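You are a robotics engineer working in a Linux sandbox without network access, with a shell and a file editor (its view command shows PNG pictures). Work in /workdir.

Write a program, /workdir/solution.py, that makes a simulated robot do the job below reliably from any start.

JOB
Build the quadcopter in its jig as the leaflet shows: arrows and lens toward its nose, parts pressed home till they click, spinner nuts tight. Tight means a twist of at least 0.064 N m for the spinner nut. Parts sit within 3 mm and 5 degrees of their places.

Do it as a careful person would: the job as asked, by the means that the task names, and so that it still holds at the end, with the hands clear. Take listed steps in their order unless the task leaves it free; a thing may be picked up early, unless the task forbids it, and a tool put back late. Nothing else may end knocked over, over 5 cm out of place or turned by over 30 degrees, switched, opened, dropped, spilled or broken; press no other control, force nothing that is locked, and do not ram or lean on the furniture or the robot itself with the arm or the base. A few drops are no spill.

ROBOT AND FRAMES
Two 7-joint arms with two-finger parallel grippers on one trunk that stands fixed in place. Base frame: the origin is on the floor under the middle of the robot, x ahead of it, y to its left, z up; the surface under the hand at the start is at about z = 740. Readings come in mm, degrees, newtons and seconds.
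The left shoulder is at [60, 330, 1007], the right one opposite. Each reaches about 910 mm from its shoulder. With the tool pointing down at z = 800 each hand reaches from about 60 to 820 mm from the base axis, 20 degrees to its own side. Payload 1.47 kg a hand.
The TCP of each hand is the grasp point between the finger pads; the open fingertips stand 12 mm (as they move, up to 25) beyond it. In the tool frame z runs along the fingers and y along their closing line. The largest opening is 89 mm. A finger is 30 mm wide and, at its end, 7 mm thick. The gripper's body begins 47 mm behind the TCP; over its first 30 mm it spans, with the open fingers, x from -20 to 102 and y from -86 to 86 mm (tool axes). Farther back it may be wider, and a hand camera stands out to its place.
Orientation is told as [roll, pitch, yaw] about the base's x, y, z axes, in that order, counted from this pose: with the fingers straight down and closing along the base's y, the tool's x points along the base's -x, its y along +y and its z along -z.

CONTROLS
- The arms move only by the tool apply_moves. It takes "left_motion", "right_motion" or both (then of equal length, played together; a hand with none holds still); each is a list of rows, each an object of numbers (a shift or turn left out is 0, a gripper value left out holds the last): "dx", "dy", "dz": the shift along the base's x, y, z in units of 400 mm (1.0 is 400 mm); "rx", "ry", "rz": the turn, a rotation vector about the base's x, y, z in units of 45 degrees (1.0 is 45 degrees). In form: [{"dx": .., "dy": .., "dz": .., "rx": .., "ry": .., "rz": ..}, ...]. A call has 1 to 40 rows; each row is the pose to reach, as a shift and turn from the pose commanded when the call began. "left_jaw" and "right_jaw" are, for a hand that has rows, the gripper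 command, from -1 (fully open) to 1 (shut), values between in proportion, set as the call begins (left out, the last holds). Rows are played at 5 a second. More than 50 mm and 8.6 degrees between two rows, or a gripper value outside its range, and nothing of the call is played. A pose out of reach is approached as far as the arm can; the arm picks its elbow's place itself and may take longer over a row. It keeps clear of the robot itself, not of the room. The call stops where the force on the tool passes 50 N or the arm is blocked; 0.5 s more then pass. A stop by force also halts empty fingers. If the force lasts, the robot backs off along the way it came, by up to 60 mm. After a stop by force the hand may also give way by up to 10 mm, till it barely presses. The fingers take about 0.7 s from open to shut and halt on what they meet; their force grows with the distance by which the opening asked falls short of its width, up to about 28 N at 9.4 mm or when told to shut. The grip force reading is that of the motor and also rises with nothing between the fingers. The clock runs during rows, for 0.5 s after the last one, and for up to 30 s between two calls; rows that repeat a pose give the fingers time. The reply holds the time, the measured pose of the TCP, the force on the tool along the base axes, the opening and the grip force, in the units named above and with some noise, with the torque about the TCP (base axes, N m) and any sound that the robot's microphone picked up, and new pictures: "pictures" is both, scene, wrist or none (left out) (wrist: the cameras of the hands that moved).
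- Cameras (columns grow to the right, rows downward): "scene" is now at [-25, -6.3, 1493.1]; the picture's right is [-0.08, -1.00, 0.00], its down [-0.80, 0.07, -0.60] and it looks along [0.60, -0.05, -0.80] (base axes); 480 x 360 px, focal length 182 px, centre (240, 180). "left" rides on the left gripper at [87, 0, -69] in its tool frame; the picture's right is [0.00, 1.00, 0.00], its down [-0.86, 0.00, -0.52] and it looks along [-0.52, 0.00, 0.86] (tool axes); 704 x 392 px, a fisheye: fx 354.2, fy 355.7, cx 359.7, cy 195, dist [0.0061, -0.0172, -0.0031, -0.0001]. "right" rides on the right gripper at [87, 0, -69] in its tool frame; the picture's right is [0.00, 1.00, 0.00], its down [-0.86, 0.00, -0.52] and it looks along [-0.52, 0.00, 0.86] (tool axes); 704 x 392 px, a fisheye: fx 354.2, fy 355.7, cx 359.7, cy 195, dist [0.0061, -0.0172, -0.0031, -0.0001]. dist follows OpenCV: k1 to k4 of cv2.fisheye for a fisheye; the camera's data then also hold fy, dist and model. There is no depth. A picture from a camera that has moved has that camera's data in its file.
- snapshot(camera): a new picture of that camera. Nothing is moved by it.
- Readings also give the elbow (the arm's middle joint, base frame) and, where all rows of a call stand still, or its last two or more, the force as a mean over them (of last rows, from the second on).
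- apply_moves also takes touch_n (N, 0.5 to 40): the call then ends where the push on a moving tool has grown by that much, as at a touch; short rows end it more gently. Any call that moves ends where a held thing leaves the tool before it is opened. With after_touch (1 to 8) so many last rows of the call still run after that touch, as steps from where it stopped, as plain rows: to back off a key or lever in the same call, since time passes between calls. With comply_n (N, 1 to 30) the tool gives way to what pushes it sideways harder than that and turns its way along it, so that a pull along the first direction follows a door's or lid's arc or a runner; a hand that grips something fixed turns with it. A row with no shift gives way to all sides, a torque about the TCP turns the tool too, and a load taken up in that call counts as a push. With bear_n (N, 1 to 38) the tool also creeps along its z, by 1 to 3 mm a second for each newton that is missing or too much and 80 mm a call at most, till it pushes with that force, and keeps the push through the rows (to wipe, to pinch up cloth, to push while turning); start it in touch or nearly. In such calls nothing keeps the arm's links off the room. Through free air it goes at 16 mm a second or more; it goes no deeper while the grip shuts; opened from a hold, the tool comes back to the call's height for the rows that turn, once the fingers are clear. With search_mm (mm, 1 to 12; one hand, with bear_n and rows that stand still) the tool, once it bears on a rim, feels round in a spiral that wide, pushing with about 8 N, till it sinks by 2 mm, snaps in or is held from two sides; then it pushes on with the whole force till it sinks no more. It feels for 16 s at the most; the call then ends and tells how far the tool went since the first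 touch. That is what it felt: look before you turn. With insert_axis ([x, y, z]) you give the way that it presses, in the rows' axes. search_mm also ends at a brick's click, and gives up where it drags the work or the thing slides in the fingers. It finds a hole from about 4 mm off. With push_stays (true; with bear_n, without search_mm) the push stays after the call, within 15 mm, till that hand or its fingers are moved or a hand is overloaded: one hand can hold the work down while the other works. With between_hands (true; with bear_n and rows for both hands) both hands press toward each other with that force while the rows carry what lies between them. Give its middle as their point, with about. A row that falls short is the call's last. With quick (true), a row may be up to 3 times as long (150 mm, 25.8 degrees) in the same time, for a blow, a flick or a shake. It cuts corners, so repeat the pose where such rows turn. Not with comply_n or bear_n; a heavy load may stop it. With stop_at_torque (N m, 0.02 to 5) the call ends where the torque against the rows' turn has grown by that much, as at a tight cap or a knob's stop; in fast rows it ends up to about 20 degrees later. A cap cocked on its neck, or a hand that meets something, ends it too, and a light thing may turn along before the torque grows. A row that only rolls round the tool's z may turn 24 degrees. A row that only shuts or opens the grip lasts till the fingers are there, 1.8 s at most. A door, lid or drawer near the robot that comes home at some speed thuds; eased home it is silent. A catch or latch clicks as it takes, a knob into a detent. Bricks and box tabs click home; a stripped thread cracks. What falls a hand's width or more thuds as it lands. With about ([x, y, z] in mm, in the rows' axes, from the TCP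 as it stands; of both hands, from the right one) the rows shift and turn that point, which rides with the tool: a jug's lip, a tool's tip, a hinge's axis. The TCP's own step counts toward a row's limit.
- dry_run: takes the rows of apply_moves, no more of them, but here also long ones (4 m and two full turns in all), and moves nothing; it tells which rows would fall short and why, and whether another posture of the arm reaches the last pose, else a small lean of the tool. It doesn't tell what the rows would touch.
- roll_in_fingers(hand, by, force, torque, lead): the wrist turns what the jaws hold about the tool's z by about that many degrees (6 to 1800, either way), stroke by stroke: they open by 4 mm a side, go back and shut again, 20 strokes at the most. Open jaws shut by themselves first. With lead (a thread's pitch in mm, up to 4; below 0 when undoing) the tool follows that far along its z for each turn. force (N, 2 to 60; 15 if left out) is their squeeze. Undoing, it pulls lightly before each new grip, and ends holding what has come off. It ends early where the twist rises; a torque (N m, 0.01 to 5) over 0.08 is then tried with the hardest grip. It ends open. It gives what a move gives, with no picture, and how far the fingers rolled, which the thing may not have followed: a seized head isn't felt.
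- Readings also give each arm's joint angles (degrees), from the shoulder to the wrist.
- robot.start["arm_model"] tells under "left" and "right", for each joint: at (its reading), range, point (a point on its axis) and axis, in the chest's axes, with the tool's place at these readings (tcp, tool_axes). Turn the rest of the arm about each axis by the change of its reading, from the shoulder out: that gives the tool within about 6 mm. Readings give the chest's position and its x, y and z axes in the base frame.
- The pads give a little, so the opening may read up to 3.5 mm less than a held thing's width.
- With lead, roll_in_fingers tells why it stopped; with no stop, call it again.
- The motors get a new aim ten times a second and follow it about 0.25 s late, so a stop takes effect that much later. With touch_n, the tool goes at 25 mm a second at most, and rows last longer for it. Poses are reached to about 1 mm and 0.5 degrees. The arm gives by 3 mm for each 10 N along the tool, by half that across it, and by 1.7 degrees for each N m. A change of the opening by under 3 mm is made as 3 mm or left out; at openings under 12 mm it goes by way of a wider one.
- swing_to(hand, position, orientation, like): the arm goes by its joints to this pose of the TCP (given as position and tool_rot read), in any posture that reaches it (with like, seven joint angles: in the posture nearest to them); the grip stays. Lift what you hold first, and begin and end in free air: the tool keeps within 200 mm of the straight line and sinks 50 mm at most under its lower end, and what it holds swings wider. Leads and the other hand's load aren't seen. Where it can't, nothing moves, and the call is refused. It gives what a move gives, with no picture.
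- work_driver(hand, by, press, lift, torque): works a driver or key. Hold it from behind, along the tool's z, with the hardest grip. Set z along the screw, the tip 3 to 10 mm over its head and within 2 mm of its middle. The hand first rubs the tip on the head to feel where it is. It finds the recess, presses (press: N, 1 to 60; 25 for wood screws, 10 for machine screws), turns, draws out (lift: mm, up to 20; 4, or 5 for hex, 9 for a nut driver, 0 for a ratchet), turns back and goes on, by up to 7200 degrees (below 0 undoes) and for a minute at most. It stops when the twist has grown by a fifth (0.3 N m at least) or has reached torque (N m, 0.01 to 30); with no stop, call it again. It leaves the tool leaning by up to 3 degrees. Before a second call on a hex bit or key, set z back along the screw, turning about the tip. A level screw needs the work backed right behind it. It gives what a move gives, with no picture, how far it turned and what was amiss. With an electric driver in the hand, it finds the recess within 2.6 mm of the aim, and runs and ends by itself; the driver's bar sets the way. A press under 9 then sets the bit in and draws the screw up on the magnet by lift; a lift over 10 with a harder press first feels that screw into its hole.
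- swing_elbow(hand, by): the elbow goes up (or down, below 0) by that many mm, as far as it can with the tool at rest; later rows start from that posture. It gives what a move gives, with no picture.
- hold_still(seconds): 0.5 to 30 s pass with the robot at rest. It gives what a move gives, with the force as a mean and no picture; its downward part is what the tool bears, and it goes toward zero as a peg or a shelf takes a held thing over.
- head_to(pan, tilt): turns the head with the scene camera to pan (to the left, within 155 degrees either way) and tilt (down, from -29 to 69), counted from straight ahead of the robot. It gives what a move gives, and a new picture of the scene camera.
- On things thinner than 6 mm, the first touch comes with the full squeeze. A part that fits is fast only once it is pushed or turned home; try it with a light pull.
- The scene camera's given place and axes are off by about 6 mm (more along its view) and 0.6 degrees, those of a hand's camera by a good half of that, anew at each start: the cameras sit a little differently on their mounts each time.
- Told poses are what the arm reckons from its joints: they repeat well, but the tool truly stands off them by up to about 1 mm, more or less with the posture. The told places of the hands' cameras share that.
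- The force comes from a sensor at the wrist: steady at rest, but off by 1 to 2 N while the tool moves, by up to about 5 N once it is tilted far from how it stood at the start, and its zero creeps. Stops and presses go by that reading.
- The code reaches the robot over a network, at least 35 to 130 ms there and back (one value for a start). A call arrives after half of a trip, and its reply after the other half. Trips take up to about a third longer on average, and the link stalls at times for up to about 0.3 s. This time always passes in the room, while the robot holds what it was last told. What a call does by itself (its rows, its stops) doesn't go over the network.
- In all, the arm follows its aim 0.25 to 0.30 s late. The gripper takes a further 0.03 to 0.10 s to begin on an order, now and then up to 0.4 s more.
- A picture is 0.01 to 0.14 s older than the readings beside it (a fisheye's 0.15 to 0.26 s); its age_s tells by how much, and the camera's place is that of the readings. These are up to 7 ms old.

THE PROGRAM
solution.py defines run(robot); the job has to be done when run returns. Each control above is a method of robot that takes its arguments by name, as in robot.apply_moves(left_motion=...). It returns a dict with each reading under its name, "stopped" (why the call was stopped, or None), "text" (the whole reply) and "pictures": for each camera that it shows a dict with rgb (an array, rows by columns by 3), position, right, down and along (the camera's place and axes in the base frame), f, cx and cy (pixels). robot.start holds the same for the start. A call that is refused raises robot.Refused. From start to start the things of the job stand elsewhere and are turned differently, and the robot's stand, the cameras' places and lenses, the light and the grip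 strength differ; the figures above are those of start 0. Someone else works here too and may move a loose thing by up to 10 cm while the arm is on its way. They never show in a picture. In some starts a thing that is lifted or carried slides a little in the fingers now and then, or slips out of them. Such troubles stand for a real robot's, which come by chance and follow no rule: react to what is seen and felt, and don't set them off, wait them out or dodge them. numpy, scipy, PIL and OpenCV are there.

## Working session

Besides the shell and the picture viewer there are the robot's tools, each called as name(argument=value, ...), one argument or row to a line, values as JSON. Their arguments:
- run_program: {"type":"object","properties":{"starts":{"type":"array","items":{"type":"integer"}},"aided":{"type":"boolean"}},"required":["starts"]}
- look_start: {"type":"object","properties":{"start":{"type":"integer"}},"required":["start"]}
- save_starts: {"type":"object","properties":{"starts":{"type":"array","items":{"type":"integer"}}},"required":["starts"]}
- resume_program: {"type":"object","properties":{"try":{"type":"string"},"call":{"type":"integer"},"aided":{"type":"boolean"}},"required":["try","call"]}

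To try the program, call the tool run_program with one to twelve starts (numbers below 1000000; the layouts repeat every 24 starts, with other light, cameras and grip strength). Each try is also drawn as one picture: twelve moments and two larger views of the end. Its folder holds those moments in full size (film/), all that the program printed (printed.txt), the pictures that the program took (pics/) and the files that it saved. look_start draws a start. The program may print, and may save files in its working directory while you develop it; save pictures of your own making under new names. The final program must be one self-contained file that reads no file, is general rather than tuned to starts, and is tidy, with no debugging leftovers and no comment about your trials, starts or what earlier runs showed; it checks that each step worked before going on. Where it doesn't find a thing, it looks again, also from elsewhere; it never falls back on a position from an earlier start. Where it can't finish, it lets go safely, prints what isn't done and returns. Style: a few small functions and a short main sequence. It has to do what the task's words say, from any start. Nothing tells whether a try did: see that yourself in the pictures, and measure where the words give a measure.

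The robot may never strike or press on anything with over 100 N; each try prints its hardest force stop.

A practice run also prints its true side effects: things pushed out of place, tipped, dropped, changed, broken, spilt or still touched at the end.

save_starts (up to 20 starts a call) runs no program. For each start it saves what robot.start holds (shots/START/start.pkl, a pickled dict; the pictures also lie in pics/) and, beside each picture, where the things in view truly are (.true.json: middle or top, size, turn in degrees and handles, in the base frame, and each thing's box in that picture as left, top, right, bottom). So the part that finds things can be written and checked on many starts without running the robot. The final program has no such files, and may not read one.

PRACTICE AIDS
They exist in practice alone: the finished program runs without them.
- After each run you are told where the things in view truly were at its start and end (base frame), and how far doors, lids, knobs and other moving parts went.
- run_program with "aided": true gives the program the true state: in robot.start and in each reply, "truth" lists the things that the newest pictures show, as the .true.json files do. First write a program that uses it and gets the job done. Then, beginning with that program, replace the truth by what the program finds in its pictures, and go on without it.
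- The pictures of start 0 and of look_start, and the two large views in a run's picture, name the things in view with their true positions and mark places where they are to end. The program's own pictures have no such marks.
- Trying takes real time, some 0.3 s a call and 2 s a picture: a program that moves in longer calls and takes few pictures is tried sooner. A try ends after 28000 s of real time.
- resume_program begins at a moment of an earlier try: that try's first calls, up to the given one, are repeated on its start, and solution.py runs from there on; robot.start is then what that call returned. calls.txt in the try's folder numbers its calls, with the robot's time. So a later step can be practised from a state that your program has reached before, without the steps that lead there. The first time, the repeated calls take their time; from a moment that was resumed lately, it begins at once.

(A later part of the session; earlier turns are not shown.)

```bash
cd /workdir; cat src/10_geometry.py src/25_parts.py src/60_plan.py
```

```text
"""Builds the quadcopter in its jig, step by step as its leaflet shows.

Parts are found by fitting their shapes to the pictures of the hand cameras. Each one is picked up,
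set down and taken again until it is upright and within reach, then fitted, pressed home and checked.
Lengths are in mm and angles in degrees. A pose is a 4 x 4 matrix.
"""
from collections import Counter, namedtuple
from contextlib import suppress
from copy import copy
from functools import cache, cached_property
from itertools import chain, pairwise, product

import cv2
import numpy as np
from scipy import ndimage
from scipy.spatial import ConvexHull, cKDTree
from scipy.spatial.transform import Rotation

TABLE = 740.0
UP = np.array([0.0, 0.0, 1.0])
LEVEL = np.eye(4)


# ---------------------------------------------------------------- poses

def dot(u, v):
    return (u * v).sum(-1, keepdims=True)


def unit(v):
    return v / (np.sqrt(dot(v, v)) + 1e-12)


def shift(x=0.0, y=0.0, z=0.0):
    pose = np.eye(4)
    pose[:3, 3] = x, y, z
    return pose


def turn(x=0.0, y=0.0, z=0.0):
    """The pose that turns by this rotation vector."""
    pose = np.eye(4)
    pose[:3, :3] = cv2.Rodrigues(np.radians([x, y, z]))[0]
    return pose


def raised(pose, by):
    return shift(z=by) @ pose


def inverse(pose):
    return np.linalg.inv(pose)


def carry(pose, points):
    return np.asarray(points) @ pose[:3, :3].T + pose[:3, 3]


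def turn_between(a, b):
    """The rotation vector, in base axes, that takes pose a to pose b."""
    return Rotation.from_matrix(b[:3, :3] @ a[:3, :3].T).as_rotvec(degrees=True)


def angle(u, v):
    return np.degrees(np.arccos(np.clip(unit(u) @ unit(v), -1, 1)))


def distance(a, b):
    return np.linalg.norm(a[:3, 3] - b[:3, 3])


def twist(a, b):
    return np.linalg.norm(turn_between(a, b))


def alike(poses, pose):
    """Which of the poses are turned within some 20 degrees of this one."""
    return (poses[:, :3, :3] * pose[:3, :3]).sum((1, 2)) > 2.88


def righted(pose):
    """Where something comes to rest that is let go at this pose: upright, unless it lies on its side or is upright already."""
    axis, tilt = unit(np.cross(pose[:3, 2], UP)), angle(pose[:3, 2], UP)
    return shift(*pose[:2, 3], TABLE) @ turn(*axis * tilt) @ shift(*-pose[:3, 3]) @ pose if 10 < tilt < 50 else pose


def lean(poses):
    """How far tools lean from pointing straight down."""
    return np.degrees(np.arccos(np.clip(-poses[..., 2, 2], -1, 1)))


def heading(v):
    return np.degrees(np.arctan2(v[1], v[0]))


DOWN = turn(y=180)


def pose_of(position, orientation):
    pose = shift(*position)
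    pose[:3, :3] = Rotation.from_euler("xyz", orientation, degrees=True).as_matrix()
    return pose @ DOWN


def orientation_of(pose):
    return Rotation.from_matrix((pose @ DOWN)[:3, :3]).as_euler("xyz", degrees=True)


# ---------------------------------------------------------------- the kit

# Hue, its tolerance and the least saturation, in a picture that is balanced on the table's colour.
HUES = {"red": (3, 9, 0.22), "orange": (22, 8, 0.25), "yellow": (47, 12, 0.14), "green": (130, 20, 0.12),
        "teal": (187, 14, 0.1), "blue": (221, 14, 0.14), "purple": (258, 16, 0.1), "pink": (318, 24, 0.1),
        "wood": (30, 22, 0.05)}
COLOURS = [*HUES, "black", "grey", "white", "silver", "chrome", "ribbed", "bold", "glint", "dim", "streak", "any"]
QUARTERS = list(product((1, -1), (1, -1)))


def arrow(x, z, size=1.0):
    head = np.array([(x + size * a, size * b, c) for a, b in ((13, 0), (4.5, 7), (4.5, -7)) for c in film(z)])
    return ("white", head), ("white", box((x - 3.5 * size, x + 4.5 * size), 5.6 * size, film(z)))


def board(colour):
    holes = [("black", rod(2.1, *film(z), x=15.25 * i, y=15.25 * j, sides=10)) for i, j in QUARTERS for z in (0, 8)]
    return Shape((colour, box(39.7, 39.7, (0, 8))), *arrow(0.4, 8), *holes)


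def propeller(colour, pitch):
    oval = lathe(*[(np.sin(a), np.cos(a)) for a in np.linspace(0.2, np.pi - 0.2, 9)], sides=8)[:, ::-1] * (21, 6.8, 0.9)
    blades = [(colour, carry(turn(z=side) @ shift(24.2, 0, 4) @ turn(x=pitch), oval)) for side in (0, 180)]
    return Shape((colour, rod(6.5, 0, 8)), *[(None, rod(2.8, *film(z), sides=10)) for z in (0, 8)], *blades)


def frame_bodies():
    yield "grey", box(127, 50, (23, 28))
    for x, size, colour in ((50, (24, 24), "orange"), (-50, (27, 23), "grey")):
        yield colour, box((x - size[0] / 2, x + size[0] / 2), size[1], (27.5, 33))
        yield None, box((x - size[0] / 2 + 2, x + size[0] / 2 - 2), size[1] - 4, film(33))
    for i, j in QUARTERS:
        yield "grey", carry(shift(20 * i, 18 * j) @ turn(z=heading((46 * i, 56 * j))), box((0, 62), 13, (23, 27.8)))
        yield "orange" if i > 0 else "grey", rod(15.7, 23, 34, x=66 * i, y=74 * j)
        yield None, rod(12.3, *film(34), x=66 * i, y=74 * j)
        yield "red", rod(3.5, 27.5, 53.5, x=32 * i, y=20 * j, sides=12)
        yield None, rod(2, 53, 61, x=32 * i, y=20 * j, sides=6)
        yield None, rod(1.6, 27.5, 50.5, x=15.25 * i, y=15.25 * j, sides=6)


FRAME = Shape(*frame_bodies(), pitch=2.5)
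JIG = Shape((None, box(176, 192, (0, 10))), pitch=3)
RACK = Shape(("wood", box(260, 80, (0, 6))), (None, rod(8.5, 5, 17, x=-109, y=-20, sides=12)),
             *[(None, rod(r, 5, z, x=x, sides=8)) for x in (109, 59, 9, -41) for r, z in ((5.6, 16), (3, 21))],
             pitch=2.5)
MOTOR = Shape(("blue", rod(11.9, 7.5, 18.1)), ("black", rod(11.7, 0, 6.7)), (None, rod(11.2, 6, 20)),
              ("silver", rod(2.3, 19.5, 36, sides=12)))
RECEIVER = Shape(("purple", box(21.6, 17.5, (0, 17.8))), ("white", box(4.5, 9, film(17.8))))
CAMERA = Shape(("white", box(18.8, 18.8, (0, 20.8))), ("black", carry(shift(z=12.5) @ turn(y=90), rod(6, 9, 17.5))))
DECK = Shape(("orange", box(134, 50, (0, 5))), *arrow(56, 5, 0.75),
             *[("black", rod(2.6, *film(z), x=12 + 32 * i, y=20 * j, sides=10)) for i, j in QUARTERS for z in (0, 5)],
             (None, box((-13, 50), 33, (4.5, 9.3))), (None, rod(13.7, 4.5, 9.4, x=-30, sides=12)),
             (None, rod(7, 4.5, 11, x=-55.5, sides=12)), pitch=2.5)
ANTENNA = Shape(("red", lathe((2.8, 40), (8, 44), (8, 56), (6, 58))), ("black", rod(2, 15.5, 41, sides=12)),
                ("yellow", rod(4.9, 0, 15.8)))
PUCK = Shape(("grey", rod(11, 0, 15.7)), ("wood", rod(7.2, *film(15.7))))
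BATTERY = Shape(("yellow", box(57.5, 27.6, (0, 21.6))),
                *[("black", box(x, 27.2, film(21.6))) for x in ((-28.5, -23.4), (23.4, 28.5))], pitch=2)
NUT = Shape(("ribbed", rod(7.8, 0, 11.5)), ("black", rod(2.5, *film(0), sides=10)),
            ("chrome", lathe(*[(7 * np.cos(a), 11.3 + 7.7 * np.sin(a)) for a in np.linspace(0, 1.35, 5)], sides=16)),
            pitch=1.2)
# For each zone on and round a nut, how much each look there speaks for it.
NUT_LOOKS = {"rim": dict(edge=1, lengthwise=-0.37), "seam": dict(edge=1, lengthwise=-0.5),
             "near": dict(chrome=-0.7, lengthwise=-0.3), "far": dict(streak=-0.55, bold=-0.27),
             "ribs": dict(lengthwise=0.75), "lit ribs": dict(chrome=0.3, dim=-0.45, bold=-0.3),
             "dome": dict(streak=-0.35), "lit dome": dict(chrome=0.55, glint=0.2, dim=-0.35, bold=-0.3),
             "base": dict(any=0.2, dim=-0.3), "hole": dict(any=-0.8, dim=0.7, streak=1.1),
             "underside": dict(dim=0.3, streak=-0.45)}

UPRIGHT, LYING, ON_SIDE, OVER = LEVEL, turn(y=90), turn(x=90), turn(y=180)
ONE_WAY, TWO_WAYS, ROUND = [LEVEL], [LEVEL, turn(z=180)], [turn(z=a) for a in range(0, 360, 10)]

# shape: the first body of it is the one to look for. twins: the turns that leave it the same.
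# pinches: the ways to grip it, each as the closing axis and the box between the pads.
# entry: how far above its seat it meets the seat's rim or pins. clicks: whether a catch holds it there.
# supplied: the ways in which it may be laid out, each as a tilt and the height of what it lies on.
# tilts: those in which it rests on the table, the most upright first. rocking: tilts and heights from which it falls upright.
Kind = namedtuple("Kind", "name shape twins pinches entry clicks supplied tilts rocking",
                  defaults=(True, [(UPRIGHT, 0)], [UPRIGHT, LYING, ON_SIDE, OVER], []))
BOARD_PINCHES = [("y", box(30, 39.7, (1, 7))), ("x", box(39.7, 30, (1, 7)))]
PROPELLER_PINCHES = [("y", box(0, 13, (1, 7))), ("z", box(9, 12, (0, 8))),
                     ("y", box((22, 26), 13, (2.3, 5.7))), ("z", box((26, 30), 8, (2, 6)))]
ON_RACK = [(UPRIGHT, 6), (UPRIGHT, 16), (ON_SIDE, 6), (UPRIGHT, 0)]
ROCKING = [(turn(y=a), 0) for a in (14, -14, 22, -22)]
TOPPLING = [(turn(x=a), 0.5) for a in (47, -47)]
KINDS = {kind.name: kind for kind in (
    Kind("motor", MOTOR, ROUND, [("y", box(0, 24, (1, 18))), ("z", box(2, 2, (0, 36)))], 6,
         supplied=[(LYING, 0)], tilts=[UPRIGHT, LYING], rocking=ROCKING),
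    Kind("speed controller", board("red"), ONE_WAY, BOARD_PINCHES, 19.5, clicks=False),
    Kind("flight controller", board("teal"), ONE_WAY, BOARD_PINCHES, 11.5),
    Kind("receiver", RECEIVER, TWO_WAYS,
         [("y", box(18, 17.5, (2, 16))), ("x", box(21.6, 14, (2, 16))), ("z", box(18, 14, (0, 17.8)))], 5),
    Kind("camera", CAMERA, ONE_WAY,
         [("y", box(16, 18.8, (2, 19))), ("z", box(16, 16, (0, 20.8))), ("x", box((-9.4, 17.5), 6, (9.5, 15.5)))], 5,
         tilts=[UPRIGHT, turn(y=-90), ON_SIDE, turn(x=-90), OVER]),
    Kind("deck", DECK, ONE_WAY, [("y", box(30, 50, (0.5, 4.5)))], 7.5, supplied=[(UPRIGHT, 10)], tilts=[UPRIGHT]),
    Kind("antenna", ANTENNA, ROUND,
         [("y", box(0, 16, (44, 56))), ("z", box(4, 4, (0, 58))), ("y", box(0, 9.8, (1, 15)))], 6,
         supplied=[(turn(y=86), 0)], tilts=[turn(y=86)]),
    Kind("puck", PUCK, ROUND, [("y", box(0, 22, (2, 14))), ("z", box(14, 14, (0, 15.7)))], 4.4,
         tilts=[UPRIGHT, LYING, OVER], rocking=ROCKING),
    Kind("battery", BATTERY, TWO_WAYS,
         [("y", box(40, 27.6, (2, 20))), ("x", box(57.5, 22, (2, 20))), ("z", box(40, 22, (0, 21.6)))], 4.3,
         tilts=[UPRIGHT, ON_SIDE, OVER]),
    *[Kind(f"{colour} propeller", propeller(colour, pitch), TWO_WAYS, PROPELLER_PINCHES, 16, clicks=False,
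           supplied=ON_RACK, tilts=[UPRIGHT, turn(x=6 * pitch)], rocking=TOPPLING)
      for colour, pitch in (("pink", -15), ("green", 15))],
    Kind("nut", NUT, ROUND, [("y", box(0, 15.6, (1, 11))), ("z", box(2, 2, (0, 19)))], 4.5, clicks=False,
         supplied=[(LYING, 0)], tilts=[UPRIGHT, LYING, OVER], rocking=ROCKING),
)}

# The steps of the leaflet: for each, its parts with their seats in the frame's axes, whose x points to the nose.
# The seat of a nut is the place where its thread takes.
ARM_ENDS = [(66 * i, 74 * j) for i, j in QUARTERS]
LEAFLET = [
    [("motor", shift(x, y, 28)) for x, y in ARM_ENDS],
    [("speed controller", shift(0, 0, 31))],
    [("flight controller", shift(0, 0, 39))],
    [("receiver", shift(-50, 0, 28))],
    [("camera", shift(50, 0, 28))],
    [("deck", shift(-12, 0, 53.5))],
    [("puck", shift(-42, 0, 58.5))],
    [("antenna", shift(-67.5, 0, 58.5))],
    [("battery", shift(6, 0, 58.5))],
    [("pink propeller" if x * y > 0 else "green propeller", shift(x, y, 48) @ turn(z=heading((x, y)) + 90))
     for x, y in ARM_ENDS],
    [("nut", shift(x, y, 59.5)) for x, y in ARM_ENDS],
]
SEATS = list(chain(*LEAFLET))


# ---------------------------------------------------------------- planning

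CORNER = np.array([-100, -800])
LEAST_PLAY, USUAL_PLAY = 5, 10
SWING = np.array([50, 35, 35, 45, 60, 45, 150])
# Ways to bend a route, as changes of the joint angles: inward, upward, and by folding the arm. The smallest come first.
ARCHES = sorted((np.array([inward, -rise - 0.6 * fold, 0, fold, 0, 0, 0]) for inward, rise, fold
                 in product((0, 12, 25, -12), (0, 2, 4, 7, 10, 14, 19, 25, 32), (0, 12, 25, 45))), key=np.linalg.norm)


def lattice(spans, pitch):
    """Points all over the surface of a box."""
    points = np.array(list(product(*[np.linspace(a, b, int((b - a) / pitch) + 2) for a, b in spans])))
    return points[(np.isclose(points, points.min(0)) | np.isclose(points, points.max(0))).any(1)]


@cache
def gripper_points(opening, shut):
    """Points on the fingers, and points on the rest of the gripper."""
    boxes = gripper_boxes(opening, shut)
    return np.vstack([lattice(spans, 6.5) for spans in boxes[:4]]), np.vstack([lattice(spans, 18) for spans in boxes[4:]])


class Terrain:
    """The room that one arm has: sideways, and over each spot of the table with a narrow and with a wide margin."""

    def __init__(self, side, elbow_room, bodies, tops, margin):
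        self.side, self.elbow_room = side, elbow_room
        heights = np.full((1300, 1600), TABLE, np.float32)
        heights[self.cells(tops)] = tops[:, 2]
        heights = cv2.dilate(heights, np.ones((7, 7), np.uint8))
        drawn = np.zeros_like(heights)
        for corners in sorted(bodies, key=lambda corners: corners[:, 2].max()):
            cv2.fillConvexPoly(drawn, cv2.convexHull(np.column_stack(self.cells(corners)[::-1])), corners[:, 2].max())
        heights = np.maximum(heights, drawn)
        self.narrow, self.wide = cv2.dilate(heights, disc(5)), cv2.dilate(heights, np.ones((2 * margin + 1,) * 2, np.uint8))

    @staticmethod
    def cells(points):
        return tuple(np.clip(points[..., k] - CORNER[k] + 0.5, 0, end).astype(np.int32) for k, end in enumerate((1299, 1599)))

    def headroom(self, heights, poses, points):
        """For each pose, how far the points that ride with it stay above everything."""
        placed = points @ poses[:, :3, :3].transpose(0, 2, 1) + poses[:, None, :3, 3]
        return (placed[..., 2] - heights[self.cells(placed)]).min(1, initial=np.inf)

    def strain(self, poses):
        """How near tool poses take the arm to its limits: 0 at ease, and infinite where they are out of reach."""
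        angles, spare = joint_angles(self.side, poses)
        nearness = np.clip([(30 - spare) / 24, (spare - 340) / 60, (outreach(angles) - self.elbow_room + 20) / 20,
                            (40 - angles[..., 5]) / 28, (abs(angles[..., 4::2]).max(-1) - 90) / 72], 0, None)
        return np.where(nearness.max(0) < 1, (nearness ** 2).sum(0), np.inf)

    def cost(self, poses, width):
        """How awkward it is to grip or let go something this wide at each tool pose; infinite where it can't be done."""
        costs = self.strain(poses) + 0.3 * self.strain(poses @ shift(z=-STANDOFF))
        (tight, body), (fingers, _) = (gripper_points(width + play, width + 3) for play in (LEAST_PLAY, USUAL_PLAY))
        for heights, points, least, price in ((self.wide, body, 6, np.inf), (self.narrow, tight, 0.45, np.inf),
                                              (self.narrow, fingers, 0.45, 0.5), (self.wide, fingers, 0.45, 0.4)):
            open_still = np.flatnonzero(np.isfinite(costs))
            costs[open_still[self.headroom(heights, poses[open_still], points) < least]] += price
        return costs

    def opening(self, pose, width):
        """How wide to open the fingers at this pose, round something this wide."""
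        fingers = gripper_points(width + USUAL_PLAY, width + 3)[0]
        return width + (USUAL_PLAY if self.headroom(self.narrow, pose[None], fingers)[0] > 0 else LEAST_PLAY)


Grips = namedtuple("Grips", "tools widths tips costs firm")


def grip_at(tips, width, cost, firm):
    """One row of a table of grips, from the pose of the point between the fingertips."""
    return tips @ shift(z=-fingertips(width)), width, carry(tips, box(30.6, width + LEAST_PLAY + 14, 0)), cost, firm


@cache
def grips(name):
    """The ways to hold a kind of part: tool poses in its axes, the corners of the fingertips, and how poor each is."""
    kind, rows = KINDS[name], []
    tilts = sorted({*range(-180, 180, 10), *range(-25, 26, 10)})
    for rank, (axis, corners) in enumerate(kind.pinches):
        width, middle = np.ptp(corners[:, "xyz".index(axis)]), corners.mean(0)
        face = lattice(zip(corners.min(0), corners.max(0)), 4)
        closing = {"y": LEVEL, "x": turn(z=90), "z": turn(x=90)}[axis]
        for tilt, side in product(tilts, ONE_WAY if kind.twins is ROUND else TWO_WAYS):
            toward = shift(*middle) @ closing @ side @ turn(y=tilt) @ DOWN
            x, _, z = carry(inverse(toward), face).T
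            for across, depth in product((0, -5, 5, -8, 8, -11, 11), (-3, -2, 0, 1, 2, 3, 4, 5, 7, 9)):
                within = np.clip(np.minimum(15 - abs(x - across), depth - z), 0, 4) / 4
                if within.max() > 0.7 and (share := within.mean()) > 0.05:
                    cost = 0.3 * rank + 2 * (1 - share) ** 2 + (0.12 / share) ** 2 + (across / 14) ** 2
                    rows.append(grip_at(toward @ shift(across, 0, depth), width, cost, abs(middle[0]) < 10))
    return Grips(*map(np.array, zip(*rows)))


def rough_grips(part):
    """More ways to hold a part just as it lies: askew to its faces, so that it turns as the fingers shut."""
    rows, points = [], part.points
    middles = {tuple(corners.mean(0)) for _, corners in part.kind.pinches}
    for middle, yaw, tilt, across in product(middles, range(0, 360, 10), range(-60, 61, 10), (0, -6, 6, -11, 11)):
        tips = shift(*carry(part.pose, middle)) @ turn(z=yaw) @ turn(y=tilt) @ DOWN @ shift(across)
        depth = min(7, (carry(tips, box(30.6, 0, 0))[:, 2].min() - points[:, 2].min() - 0.7) / -tips[2, 2])
        x, y, z = carry(inverse(tips), points).T
        between = y[(abs(x) < 16.5) & (z < depth + 3)]
        if depth > 1.5 and np.ptp(between) < FULL_OPENING - USUAL_PLAY - 2:
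            tips = inverse(part.pose) @ tips @ shift(0, (between.min() + between.max()) / 2, depth)
            width = 2 * np.ceil(np.ptp(between) / 2)
            rows.append(grip_at(tips, width, width / 8 + 3 / depth + (across / 14) ** 2, False))
    return Grips(*map(np.array, zip(*rows)))


def leaning_costs(pose, choice, most):
    """For each of the grips on a part at this pose, the cost of its lean; infinite if too steep or too low."""
    leans = lean(pose @ choice.tools)
    return np.where((carry(pose, choice.tips)[..., 2].min(1) > TABLE + 0.45) & (leans < most + 1), (leans / most) ** 2, np.inf)


Move = namedtuple("Move", "cost hand start grip width firm end")


def plan_move(hand, terrain, part, choice, ends, most_leans, extra=0.0, firmly=False):
    """The best way for a hand to take a part to one of these poses, which all have the same tilt; or None."""
    tools, widths, _, costs, firm = choice
    starts = np.array([part.pose @ twin for twin in part.kind.twins])
    costs = costs + np.where(firm >= firmly, leaning_costs(ends[0], choice, most_leans[1]), np.inf)
    costs = costs + [leaning_costs(start, choice, most_leans[0]) for start in starts]
    which, grip = np.nonzero(np.isfinite(costs))
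    costs = costs[which, grip] + terrain.strain(starts[which] @ tools[grip])
    failed = [move.start @ move.grip @ swap for move in part.attempts for swap in TWO_WAYS if move.hand is hand]
    costs += 0.3 * sum(alike(starts[which] @ tools[grip], tool) for tool in failed) ** 2
    order = np.argsort(costs)[:np.isfinite(costs).sum()]
    tried, moves = set(), []
    for batch in np.array_split(order, len(order) // 250 + 1):
        for width in set(widths[grip[batch]]):
            some = batch[widths[grip[batch]] == width]
            costs[some] += terrain.cost(starts[which[some]] @ tools[grip[some]], width)
        for k in batch[np.argsort(costs[batch])]:
            if np.isfinite(costs[k]) and grip[k] not in tried and len(moves) < 12:
                tried.add(grip[k])
                there = terrain.cost(ends @ tools[grip[k]], widths[grip[k]]) + extra
                if np.isfinite(there.min()):
                    moves.append(Move(costs[k] + there.min(), hand, starts[which[k]], tools[grip[k]], widths[grip[k]],
                                      firm[grip[k]], ends[there.argmin()]))
        if moves or len(tried) > 400:
            break
    return cheapest(moves)


def cheapest(moves):
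    return min(filter(None, moves), key=lambda move: move.cost, default=None)


def plan_push(hand, before, after, part, way):
    """The best tool pose from which the shut fingers push a part this way, as (cost, hand, pose, way)."""
    turns = np.array([turn(z=aside) @ facing(hand.side, part.middle, tilt, roll) @ shift(z=-fingertips(0)) for aside, tilt, roll
                      in product(range(-60, 61, 20), (5, 20, 32, 45), range(-90, 91, 30))])[:, :3, :3]
    tips = box(30.6, 14 + LEAST_PLAY, 0) + fingertips(0) * UP
    corners = tips @ turns.transpose(0, 2, 1)
    behind = (part.points @ unit(way)).min() - part.middle @ unit(way) - (corners @ unit(way)).max(1) + corners.mean(1) @ unit(way)
    poses = np.tile(LEVEL, (3, len(turns), 1, 1))
    poses[..., :3, :3] = turns
    poses[..., :3, 3] = part.middle - corners.mean(1) + (behind - np.array([[3], [8], [13]]))[..., None] * unit(way)
    poses[..., 2, 3] = part.points[:, 2].min() + 2 - corners[..., 2].min(1)
    poses, askew = poses.reshape(-1, 4, 4), np.tile(np.ptp(corners[..., 2], axis=1), 3)
    costs = (askew / 10) ** 2 + before.cost(poses, 0) + np.max([after.cost(shift(*way * share) @ poses, 0) for share in (0.3, 0.65, 1)], 0)
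    return costs.min(), hand, poses[costs.argmin()], way


def backed_off(terrain, pose, points):
    """The nearest pose above or behind this one where the arm is at ease and well clear of everything."""
    poses = np.array([shift(*far * unit(UP - back * pose[:3, 2])) @ pose for far in range(0, 220, 12) for back in (0, 1, 9)])
    room = terrain.headroom(terrain.wide, poses, points)
    return poses[np.argmax(np.minimum(room, 24) - 100 * np.isinf(terrain.strain(poses)))]


def plan_route(hand, terrain, goal, load):
    """A way to the goal that is clear of everything: where to back off to, and the joint angles to pass from there."""
    side, points = hand.side, np.vstack([*gripper_points(10 * np.ceil(hand.opening / 10), 0), load])
    ends = np.array([backed_off(terrain, pose, points) for pose in (hand.aim, goal)])
    (a, b), enough = joint_angles(side, ends)[0], min(16, terrain.headroom(terrain.wide, ends, points).min() - 3)
    routes = []
    for arch in ARCHES:
        corners = [a, *[a + (b - a) * share + arch for share in (0.1, 0.9) if arch.any()], b]
        stops = np.vstack([a, *[np.linspace(p, q, int(abs((q - p) / SWING).max()) + 2)[1:] for p, q in pairwise(corners)]])
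        passed = np.vstack([np.linspace(p, q, 12) for p, q in pairwise(stops)])
        room = terrain.headroom(terrain.wide, np.array([tool_pose(side, angles) for angles in passed]), points)
        routes.append((min(room.min(), 17 + max(terrain.elbow_room, outreach(a)) - outreach(passed).max()), stops[1:]))
        if routes[-1][0] > enough:
            break
    room, stops = ranked(routes)[0]
    if room < min(5, enough) or np.isinf(terrain.strain(ends[1])):
        raise NoWay(f"no clear way was found for the {side} hand")
    return ends[0], stops


def follow(hand, goal, start, stops):
    """Takes a route. Its long run goes by the joints, which keeps the elbow up."""
    if distance(hand.aim, start) > 1:
        hand.move(start)
    for angles in stops:
        hand.swing(tool_pose(hand.side, angles), angles)
    if distance(hand.aim, goal) > 0.3 or twist(hand.aim, goal) > 0.2:
        hand.move(goal)


def viewpoints(hand, point, ranges=(215, 250), rolls=(0, 35, -35, 70, -70, 110, -110)):
    """Tool poses from which the hand's camera looks straight at a point, the better ones first."""
    poses = [(facing(hand.side, point, tilt, roll), span) for span, roll, tilt in product(ranges, rolls, (20, 31, 10, 42, 55, -5, 66))]
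    return np.array([shift(*point - carry(pose @ hand.lens, span * UP)) @ pose for pose, span in poses])


def stances(hand, point, depth):
    """Nearly upright tool poses whose axis runs through a point this far beyond the TCP."""
    return np.array([facing(hand.side, point, tilt, roll) @ shift(z=-depth)
                     for tilt, roll in product((0, 2, 4, 6, 9, 12), range(-150, 151, 15))])
```

```bash
cd /workdir; cat src/50_bench.py; cat dev/log.py; cat dev/sub.py; cat dev/build.sh; cat dev/l; cat dev/res.sh; cat dev/q7.py
```

```text
# ---------------------------------------------------------------- finding things on the table

PITCH = 3.0
GROUND = np.dstack(np.meshgrid(np.arange(270, 1000, PITCH), np.arange(-660, 600, PITCH), [TABLE], indexing="ij"))
CUBE = np.c_[np.zeros((24, 3)), Rotation.create_group("O").as_rotvec(degrees=True)]


class Thing:
    """Something whose shape and pose are known."""

    def __init__(self, shape, pose, kind=None):
        self.shape, self.pose, self.kind = shape, pose, kind
        self.views, self.attempts, self.seat = [], [], None
        self.tumbled = self.lost = self.loose = False

    @property
    def middle(self):
        return carry(self.pose, self.shape.middle)

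    @property
    def core(self):
        return carry(self.pose, self.shape.solids[0].middle)

    @property
    def points(self):
        return carry(self.pose, self.shape.surface)

    @property
    def rests(self):
        """The ways in which a part may lie: as it was supplied, or on any of its sides once it has been moved."""
        return list(product(self.kind.tilts, [0])) if self.tumbled else self.kind.supplied


def patches(views, colour, height, size):
    """The points at this height where the views show a patch of this colour and size, the clearest first."""
    points = GROUND + height * UP
    total, weight = np.zeros(points.shape[:2]), 1e-3
    for view in views:
        pixels = view.pixels(LEVEL, points)
        trust = view.sample(view.clear, pixels) * (300 / view.range_to(points)) ** 4
        total, weight = total + trust * view.read(COLOURS.index(colour), pixels), weight + trust
    contrast = blur(total / weight, size / PITCH) - blur(total / weight, 2.2 * size / PITCH)
    peaks = (contrast == ndimage.maximum_filter(contrast, int(2 * size / PITCH) + 5)) & (contrast > 0.2 * contrast.max())
    return points[peaks][np.argsort(-contrast[peaks])]


def lying_about(shape, point, rests, twins=ONE_WAY):
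    """Poses in which a shape may rest with its first body at this point, at all headings."""
    poses = []
    for tilt, height in rests:
        x, y, _ = point - carry(tilt, shape.solids[0].middle)
        pose = shift(x, y, TABLE + height - carry(tilt, shape.corners)[:, 2].min()) @ tilt
        circle = 360 / len(twins) if abs(tilt[2, 2]) > 0.9 else 360
        poses += [nudge(pose, shape.solids[0].middle, (0, 0, 0, 0, 0, a))
                  for a in np.arange(0, circle, np.clip(500 / shape.radius, 6, 15))]
    return poses


def find_frame(views):
    """The likeliest place of the frame, as (likeness, pose)."""
    return ranked([best_fit(nearest(views, point, 2), FRAME, lying_about(FRAME, point, [(UPRIGHT, 23)]), 24)
                   for point in patches(views, "grey", 28, 28)[:8]] + [(0, None)])[0]


def find_rack(views, frame):
    """The likeliest place of the propellers' rack, which lies along the frame, as (likeness, pose)."""
    about = [shift(*point - frame[:3, 3]) @ frame for point in patches(views, "wood", 0, 35)[:2]]
    trials = [shift(x) @ turn(z=a) for x in range(-120, 121, 30) for a in (-5, 0, 5)]
    return ranked([best_fit(nearest(views, pose[:3, 3], 4), RACK, [pose @ trial for trial in trials], 16)
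                   for pose in about] + [(0, None)])[0]


def calibrate(views, frames):
    """Corrects how each camera sits and each arm reads, so that all views agree on the frame; returns the frame's pose."""
    hands = list(frames)
    views = [view for view in views if view.shows(frames[view.hand], FRAME.corners).mean() > 0.5]
    starts = [best_fit([view], FRAME, [frames[view.hand]], 12, ANYHOW)[1] for view in views]

    def place(values):
        for hand, errors in zip(hands, values[6:].reshape(-1, 8)):
            hand.mount, hand.offset = shift(*errors[:3]) @ turn(*errors[3:6]), shift(*errors[6:])
        return nudge(frames[hands[0]], FRAME.middle, values)

    spread = [10, 10, 0.01, 0.01, 0.01, 3] + [5, 5, 5, 0.5, 0.5, 0.5, 1.5, 1.5] * len(hands)
    return place(adjust(views, FRAME, place, spread, (3, 2, 1.5, 1, 1, 1), starts))


def skyline(views):
    """The tops of the leaflets, and of all else on the table: on each spot, the height from which bare table shows."""
    tops, bare = GROUND[::2, ::2].copy(), [view.bare() for view in views]
    rising = np.sum([view.shows(LEVEL, tops) for view in views], 0) > 1
    hidden = ~rising
    for _ in range(28):
        above = tops[rising] + 5 * UP
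        rising[rising] = ~np.any([view.sample(mask, view.pixels(LEVEL, above)) for view, mask in zip(views, bare)], 0)
        tops[rising] += 10 * UP
    # What hides the table all the way to its far end is a leaflet, and leans back from its foot.
    x, _, z = np.moveaxis(tops, 2, 0)
    run = ndimage.median_filter(np.logical_and.accumulate(((z > TABLE) | hidden)[::-1]).sum(0), 21)
    depth = x - x.max() + 2 * PITCH * run
    z[depth > -30] = np.minimum(z, TABLE + 1.3 * np.maximum(depth, 0) + 15)[depth > -30]
    leaflet = (depth > 0) & (run > 20)
    shadow = ndimage.binary_dilation(leaflet, np.ones((5, 9)))
    return tops[leaflet & (z > TABLE)], tops[~shadow & (z > TABLE)]


def gap(points, others):
    """For each point, how far it is from the nearest of the others, seen from above."""
    return cKDTree(others[:, :2]).query(points[..., :2])[0] if len(others) else np.full(points.shape[:-1], 1e3)


def resting_fit(views, kind, point, rests, reach, ground=0):
    """The pose of a part that lies about this point in one of these ways, as (likeness, pose)."""
    ways = [(tilt, max(height, ground)) for tilt, height in rests]
    views, poses = nearest(views, point), lying_about(kind.shape, point, ways, kind.twins)
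    return best_fit(views, kind.shape, poses, reach, leaning=rests is ON_RACK)


def patch_centre(views, body, point):
    """The place in space, near this point, where all the views show the colour of a body."""
    line = np.arange(-20 - body.radius, 20 + body.radius, PITCH)
    points = np.stack(np.meshgrid(point[0] + line, point[1] + line, TABLE + np.arange(-24, 100, PITCH), indexing="ij"), -1)
    seen = [np.maximum(view.read(COLOURS.index(body.colour), view.pixels(LEVEL, points)), 0.3 * ~view.shows(LEVEL, points))
            for view in views]
    merit = ndimage.gaussian_filter(np.min(seen, 0), 0.4 * body.radius / PITCH, mode="constant") * (points[..., 2] > TABLE + 3)
    return points.reshape(-1, 3)[merit.argmax()]


def loose_fit(views, kind, point, ground, props):
    """The pose of a part that has come to rest anyhow about this point, as (likeness, pose). It may lean on the props."""
    shape, core = kind.shape, kind.shape.solids[0].middle
    point = patch_centre(views, kind.shape.solids[0], point)
    spins = [turn(z=a) @ turn(y=b) @ turn(z=c) for a, b, c in product(range(0, 360, 24), range(15, 180, 30), range(0, 360, 45))
             if c < 360 / len(kind.twins)]
    poses = [pose for _, pose in scan(views, shape, [shift(*point) @ spin @ shift(*-core) for spin in spins], 2.4)[:4]]
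    for _ in range(2):
        poses = [refine(views, shape, climb(views, shape, pose), ANYHOW) for pose in poses]
        score, best = ranked((likeness(views, shape, pose)[0], pose) for pose in poses)[0]
        poses = [best, *[pose for _, pose in scan(views, shape, [nudge(best, core, way, best) for way in CUBE], 2.4)[:2]]]
    corners = carry(best, shape.corners)
    doubt = 0.05 if gap(corners, props).min() < 5 else 0.12 + 0.03 * abs(corners[:, 2].min() - TABLE)
    return ranked([(score - doubt, best), resting_fit(views, kind, point, list(product(kind.tilts, [0])), 6, ground(point))])[0]


def openness(views, point, radius):
    """The share of bare table round about this point."""
    ring = point + rod(radius, -12, -12)
    seen = [view.sample(view.plain, view.pixels(LEVEL, ring))[view.shows(LEVEL, ring)] for view in nearest(views, point)]
    return np.concatenate(seen + [[0]]).mean()


def candidates(views, part, area):
    """The places in an area where a part may lie, as (likeness, point), the likeliest first."""
    kind, body = part.kind, part.shape.solids[0]
    spots = patches(views, body.colour, 12, np.clip(0.55 * body.radius, 6, 32))
    spots = spots[(np.clip(spots, area.min(0), area.max(0)) == spots)[:, :2].all(1)][:120]
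    if body.colour in HUES:
        chosen = list(spots[:8])
    else:
        chosen = [spot for spot in spots if openness(views, spot, part.shape.radius + 14) > 0.62][:12]
    if part.tumbled:
        chosen += sorted(spots, key=lambda spot: np.linalg.norm(spot - part.middle))[:5]
    reach = np.clip(part.shape.radius / 2, 7, 24)
    fits = [resting_fit(views, kind, np.array(spot), part.rests, reach) for spot in set(map(tuple, chosen))]
    return ranked((score, carry(pose, body.middle)) for score, pose in fits)


# ---- development logging (not part of the final program)
import pickle, time, traceback, builtins
np.set_printoptions(precision=1,suppress=True,linewidth=200)
_F=open('log.txt','w'); _S=dict(clock=0,calls=0,pics=0,t0=time.time(),truth=[],b=None); _V=[]; _T={}
def log(*a): _F.write(f"[{_S['clock']:.0f}s c{_S['calls']}] "+' '.join(str(x) for x in a)+'\n'); _F.flush()
def print(*a): log('PRINT',*a,(d6(_S['goal'],_S['h'].pose),_S['h'].reply[_S['h'].side+'_joint angles']) if 'short' in a[0] else ''); builtins.print(f"c{_S['calls']}",*a)
def m6(M): return np.r_[M[:3,3],turn_between(np.eye(4),M)].round(1)
def d6(a,b): return np.r_[b[:3,3]-a[:3,3],turn_between(a,b)].round(1)
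def pdesc(p): return f"{p.kind.name}@{p.middle.round(1) if p.pose is not None else None} tilt{angle(p.pose[:3,2],UP) if p.pose is not None else 0:.0f}"
def tr(p,at=None):
    at=p.middle if at is None else at
    T=[t for t in _S['truth'] if p.kind.name in t['name'] and 'whip' not in t['name']]
    if not T: return ''
    t=min(T,key=lambda t:np.linalg.norm(at-t['centre'])); return f"truth{np.array(t['centre'])} yaw{t['yaw']} tilt{t['tilt']}"
import functools
def wrap(cls,name,before=None,after=None):
    f=getattr(cls,name) if cls else globals()[name]
    @functools.wraps(f)
    def g(*a,**k):
        if before: before(*a,**k)
        r=f(*a,**k)
        if after: after(r,*a,**k)
        return r
    if cls: setattr(cls,name,g)
    else: globals()[name]=g
def _note(r,h,reply):
    _S['clock']=reply['clock']; _S['calls']+=1
    if reply.get('truth') and reply.get('pictures'): _S['truth']=reply['truth']
    if reply.get('pictures'): _S['pics']+=1
    if h.stopped and 'changed by as much' not in h.stopped: log('  STOP',h.side,h.stopped.partition(': ')[2][:60] or h.stopped[:60],h.pose[:3,3],h.force,h.opening)
    if reply.get('heard'): log('  heard',reply['heard'])
wrap(Hand,'note',after=_note)
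def hs(h): return f"{h.pose[:3,3]} F{h.force} w{h.opening}"
wrap(Hand,'feel',after=lambda r,h,*a,**k:log('  feel',r,hs(h)))
wrap(Hand,'press',after=lambda r,h,*a,**k:log('  press',a,k,h.clicked,_S.get('f'),hs(h)))
def _play(r,h,*a,**k):
    if k.get('bear_n',0)>8: _S['f']=(round(k['bear_n']),h.force[2])
wrap(Hand,'play',after=_play)
wrap(Hand,'close_on',after=lambda r,h,l,w:log('  close',r,w,hs(h)))
wrap(Hand,'wring',after=lambda r,h,e,o,c:log(f'  wring {r:.2f}',c,hs(h),'lean',lean(h.pose).round()) if r>0.025 or c>1 or h.opening<14 else None)
wrap(Hand,'settle',before=lambda h,g:_S.update(goal=g,h=h))
def _look(v,h): _V.append((_S['calls'],h.side,v.picture,h.opening,h.pose,h.mount,h.cast,h.lens)); _T[_S['calls']]=h.reply.get('truth')
wrap(Hand,'look',after=_look)
def _st(b):
    pickle.dump(dict(frame=b.frame.pose,rack=b.fixtures[2].pose,clutter=b.clutter,leaflets=b.leaflets,bounds=b.bounds,hands=[(h.mount,h.cast,h.lens,h.load) for h in b.hands],offsets={h.side:h.offset for h in b.hands},parts=[(p.kind.name,p.pose,p.seat,p.tumbled,p.lost) for p in b.parts]),open(f"state_{_S['calls']-2}.pkl",'wb'))
wrap(Builder,'install',before=lambda b,p,s:(_st(b),log('INSTALL',pdesc(p),'seat',s[:3,3],'call',_S['calls']-2)))
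wrap(Builder,'handle',before=lambda b,p,m,f:log(' move',f.__name__,pdesc(p),m.hand.side,f'lean {lean(m.start@m.grip):.0f}>{lean(m.end@m.grip):.0f} w{m.width:.0f} cost{m.cost:.1f} end',m.end[:3,3],f'tilt{angle(m.end[:3,2],UP):.0f} tip',carry(m.grip,fingertips(m.width)*UP)))
wrap(Bench,'sight',before=lambda b,p,v:_S.update(p0=p.pose),after=lambda r,b,p,v:log('  sight',d6(_S['p0'],p.pose),f'{likeness([v],p.shape,p.pose)[0]:.2f}',pdesc(p),tr(p)))
wrap(None,'scan',after=lambda r,*a,**k:_S.update(sc=r[0][0]))
wrap(Builder,'in_hand',after=lambda r,b,p,h,v,hold:log('  in hand',d6(hold,r),f'{likeness([v],p.shape,h.pose@r)[0]:.2f} rival {_S["sc"]:.2f}',carry(h.pose@r,p.shape.middle),tr(p,h.pose[:3,3])))
wrap(Builder,'frame_seen',after=lambda r,b,*a:log('  frame',d6(b.frame.pose,r)))
wrap(Builder,'offset_seen',after=lambda r,b,p,s,v:log(f'  offset {r:.1f} {likeness(v,p.shape,p.pose)[0]:.2f}',p.middle,tr(p)))
wrap(Hand,'withdraw',before=lambda h,*a:log('  withdraw; from aim',(h.pose[:3,3]-_S.get('goal',h.pose)[:3,3])))
wrap(None,'resting_fit',after=lambda r,*a,**k:_S.update(rf=r))
wrap(Bench,'examine',after=lambda r,b,p,pt:log('  examine',r[0]>SURE,pdesc(Thing(p.shape,r[1],p.kind)),f'{r[0]:.2f}',tr(p,pt)))
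wrap(Bench,'map_table',after=lambda r,b,f:log('frame',m6(b.frame.pose),'rack',m6(inverse(b.frame.pose)@b.fixtures[2].pose),[(m6(h.mount),h.offset[:2,3]) for h in b.hands]))
wrap(Builder,'set_down',after=lambda r,b,p,m,h:log('  set',not p.lost,pdesc(p),f'{likeness(b.views,p.shape,p.pose)[0]:.2f} rival {_S["rf"][0]:.2f}',tr(p)))
wrap(Builder,'push_clear',before=lambda b,p,h,t,w:log(' PUSH',pdesc(p),h.side,t[:3,3],t[:3,2],w))
wrap(Builder,'fetch_early',before=lambda b,p:_st(b))
wrap(Builder,'push_home',before=lambda b,p:log(' push home'))
wrap(Builder,'__init__',after=lambda r,b,robot:_S.update(b=b))
def resume(robot,path):
    d=pickle.load(open(path,'rb')); b=Builder.__new__(Builder); b.hands=[]; _S['b']=b
    for side,(mount,cast,lens,load) in zip(SHOULDERS,d['hands']):
        h=Hand.__new__(Hand); h.robot,h.side,h.aim,h.mount,h.cast,h.lens,h.load=robot,side,LEVEL,mount,cast,lens,None
        h.offset=d.get('offsets',{}).get(side,LEVEL); h.clicked=False; h.note(robot.start); h.home=shift(*SHOULDERS[side])@shift(290)@OUTWARD; b.hands.append(h)
    b.frame,b.clutter,b.bounds,b.parts,b.views=Thing(FRAME,d['frame']),d['clutter'],d['bounds'],[],[]; b.fixtures=[b.frame,Thing(JIG,d['frame']),Thing(RACK,d['rack'])]
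    b.leaflets=d.get('leaflets',np.zeros((0,3)))
    for name,pose,seat,tumbled,lost in d['parts']:
        p=Thing(KINDS[name].shape,pose,KINDS[name]); p.seat,p.tumbled,p.lost=seat,tumbled,lost; b.parts.append(p)
    _S['calls']=int(path.split('_')[-1][:-4])+2
    return b
_run=run
def run(robot):
    try:
        if robot.start['clock']>5:
            b=resume(robot,RESUME)
            for step in LEAFLET:
                b.build([(n,s) for n,s in step if not any(p.seat is not None and p.kind.name==n and distance(p.seat,s)<1 for p in b.parts)])
            b.stand_down()
        else: _run(robot)
    except Exception:
        log(traceback.format_exc()); builtins.print(traceback.format_exc()[-120:])
    log('END real',round(time.time()-_S['t0']),'cpu',round(time.process_time()),'pics',_S['pics'],'MB',__import__('resource').getrusage(0).ru_maxrss//1024)
    pickle.dump([(c,s,{k:v for k,v in p.items() if k!='rgb'},*r) for c,s,p,*r in _V],open('views.pkl','wb')); pickle.dump(_T,open('truth.pkl','wb'))
VERBOSE=False
class Spy:
    def __init__(s,r): s.r=r; s.Refused=r.Refused; s.start=r.start
    def __getattr__(s,n):
        f=getattr(s.r,n)
        def g(**k):
            side=k.get('hand') or ('left' if 'left_motion' in k else 'right')
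            try: r=f(**k)
            except s.Refused as e: log('  REFUSED',n,str(e)[:200],np.round(k.get('position',0)),np.round(k.get('like',0))); raise
            q=np.array(r[side+'_joint angles'])
            if VERBOSE or (n=='swing_to' and abs(q-k['like']).max()>25): log('   ',n,len(k.get(side+'_motion',[])),np.round(r[side+'_position']),q.round(),np.round(k.get('like',0)),np.round(r[side+'_elbow']))
            return r
        return g
_run2=run
def run(robot): _run2(Spy(robot))
def sub(f,a,b):
    import glob
    f=glob.glob(f'/workdir/src/{f}*')[0] if f[0].isdigit() else f
    s=open(f).read(); assert s.count(a)>=1,(f,a); open(f,'w').write(s.replace(a,b))
#!/bin/bash
# build.sh [extra files...] : concatenates src and the given dev files into solution.py, and checks that it loads
cd /workdir; cat src/*.py "$@" > solution.py; mkdir -p /tmp/chk; cd /tmp/chk
python - <<'P'
import runpy,symtable,builtins
g=runpy.run_path('/workdir/solution.py'); assert callable(g['run'])
def walk(t):
    for s in t.get_symbols():
        if s.is_global() and s.is_referenced() and s.get_name() not in g and not hasattr(builtins,s.get_name()) and s.get_name()!='RESUME' and t.get_name()!='top': print('UNDEFINED',s.get_name(),'in',t.get_name())
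    for c in t.get_children(): walk(c)
walk(symtable.symtable(open('/workdir/solution.py').read(),'s','exec'))
P
wc -l /workdir/solution.py
#!/bin/bash
/workdir/dev/lg "$@" | grep -v "\] frame \[\|withdraw\|close True\|INSTALL" 
#!/bin/bash
# res.sh run call [python line] : builds a solution that resumes from that state
cd /workdir; python - "$1" "$2" "$3" <<'P' > /tmp/res.py
import sys,base64
d=open(f'runs/{sys.argv[1]}/state_{sys.argv[2]}.pkl','rb').read()
print("import base64\nRESUME='state_%s.pkl'\nopen(RESUME,'wb').write(base64.b64decode(%r))"%(sys.argv[2],base64.b64encode(d)))
print(sys.argv[3])
P
dev/build.sh dev/log.py /tmp/res.py
exec(open('/workdir/dev/env.py').read())
ims=[]
for run,c in eval(sys.argv[1]):
    R=runviews(run); v=R[min(R,key=lambda k:abs(k-c))](); im=np.ascontiguousarray(v.picture['rgb'][90:392,200:520,::-1]); ims.append(lab(cv2.resize(im,None,fx=1.3,fy=1.3,interpolation=cv2.INTER_CUBIC),f'{run} {c}'))
cv2.imwrite('v/a.png',grid(ims,3))
```

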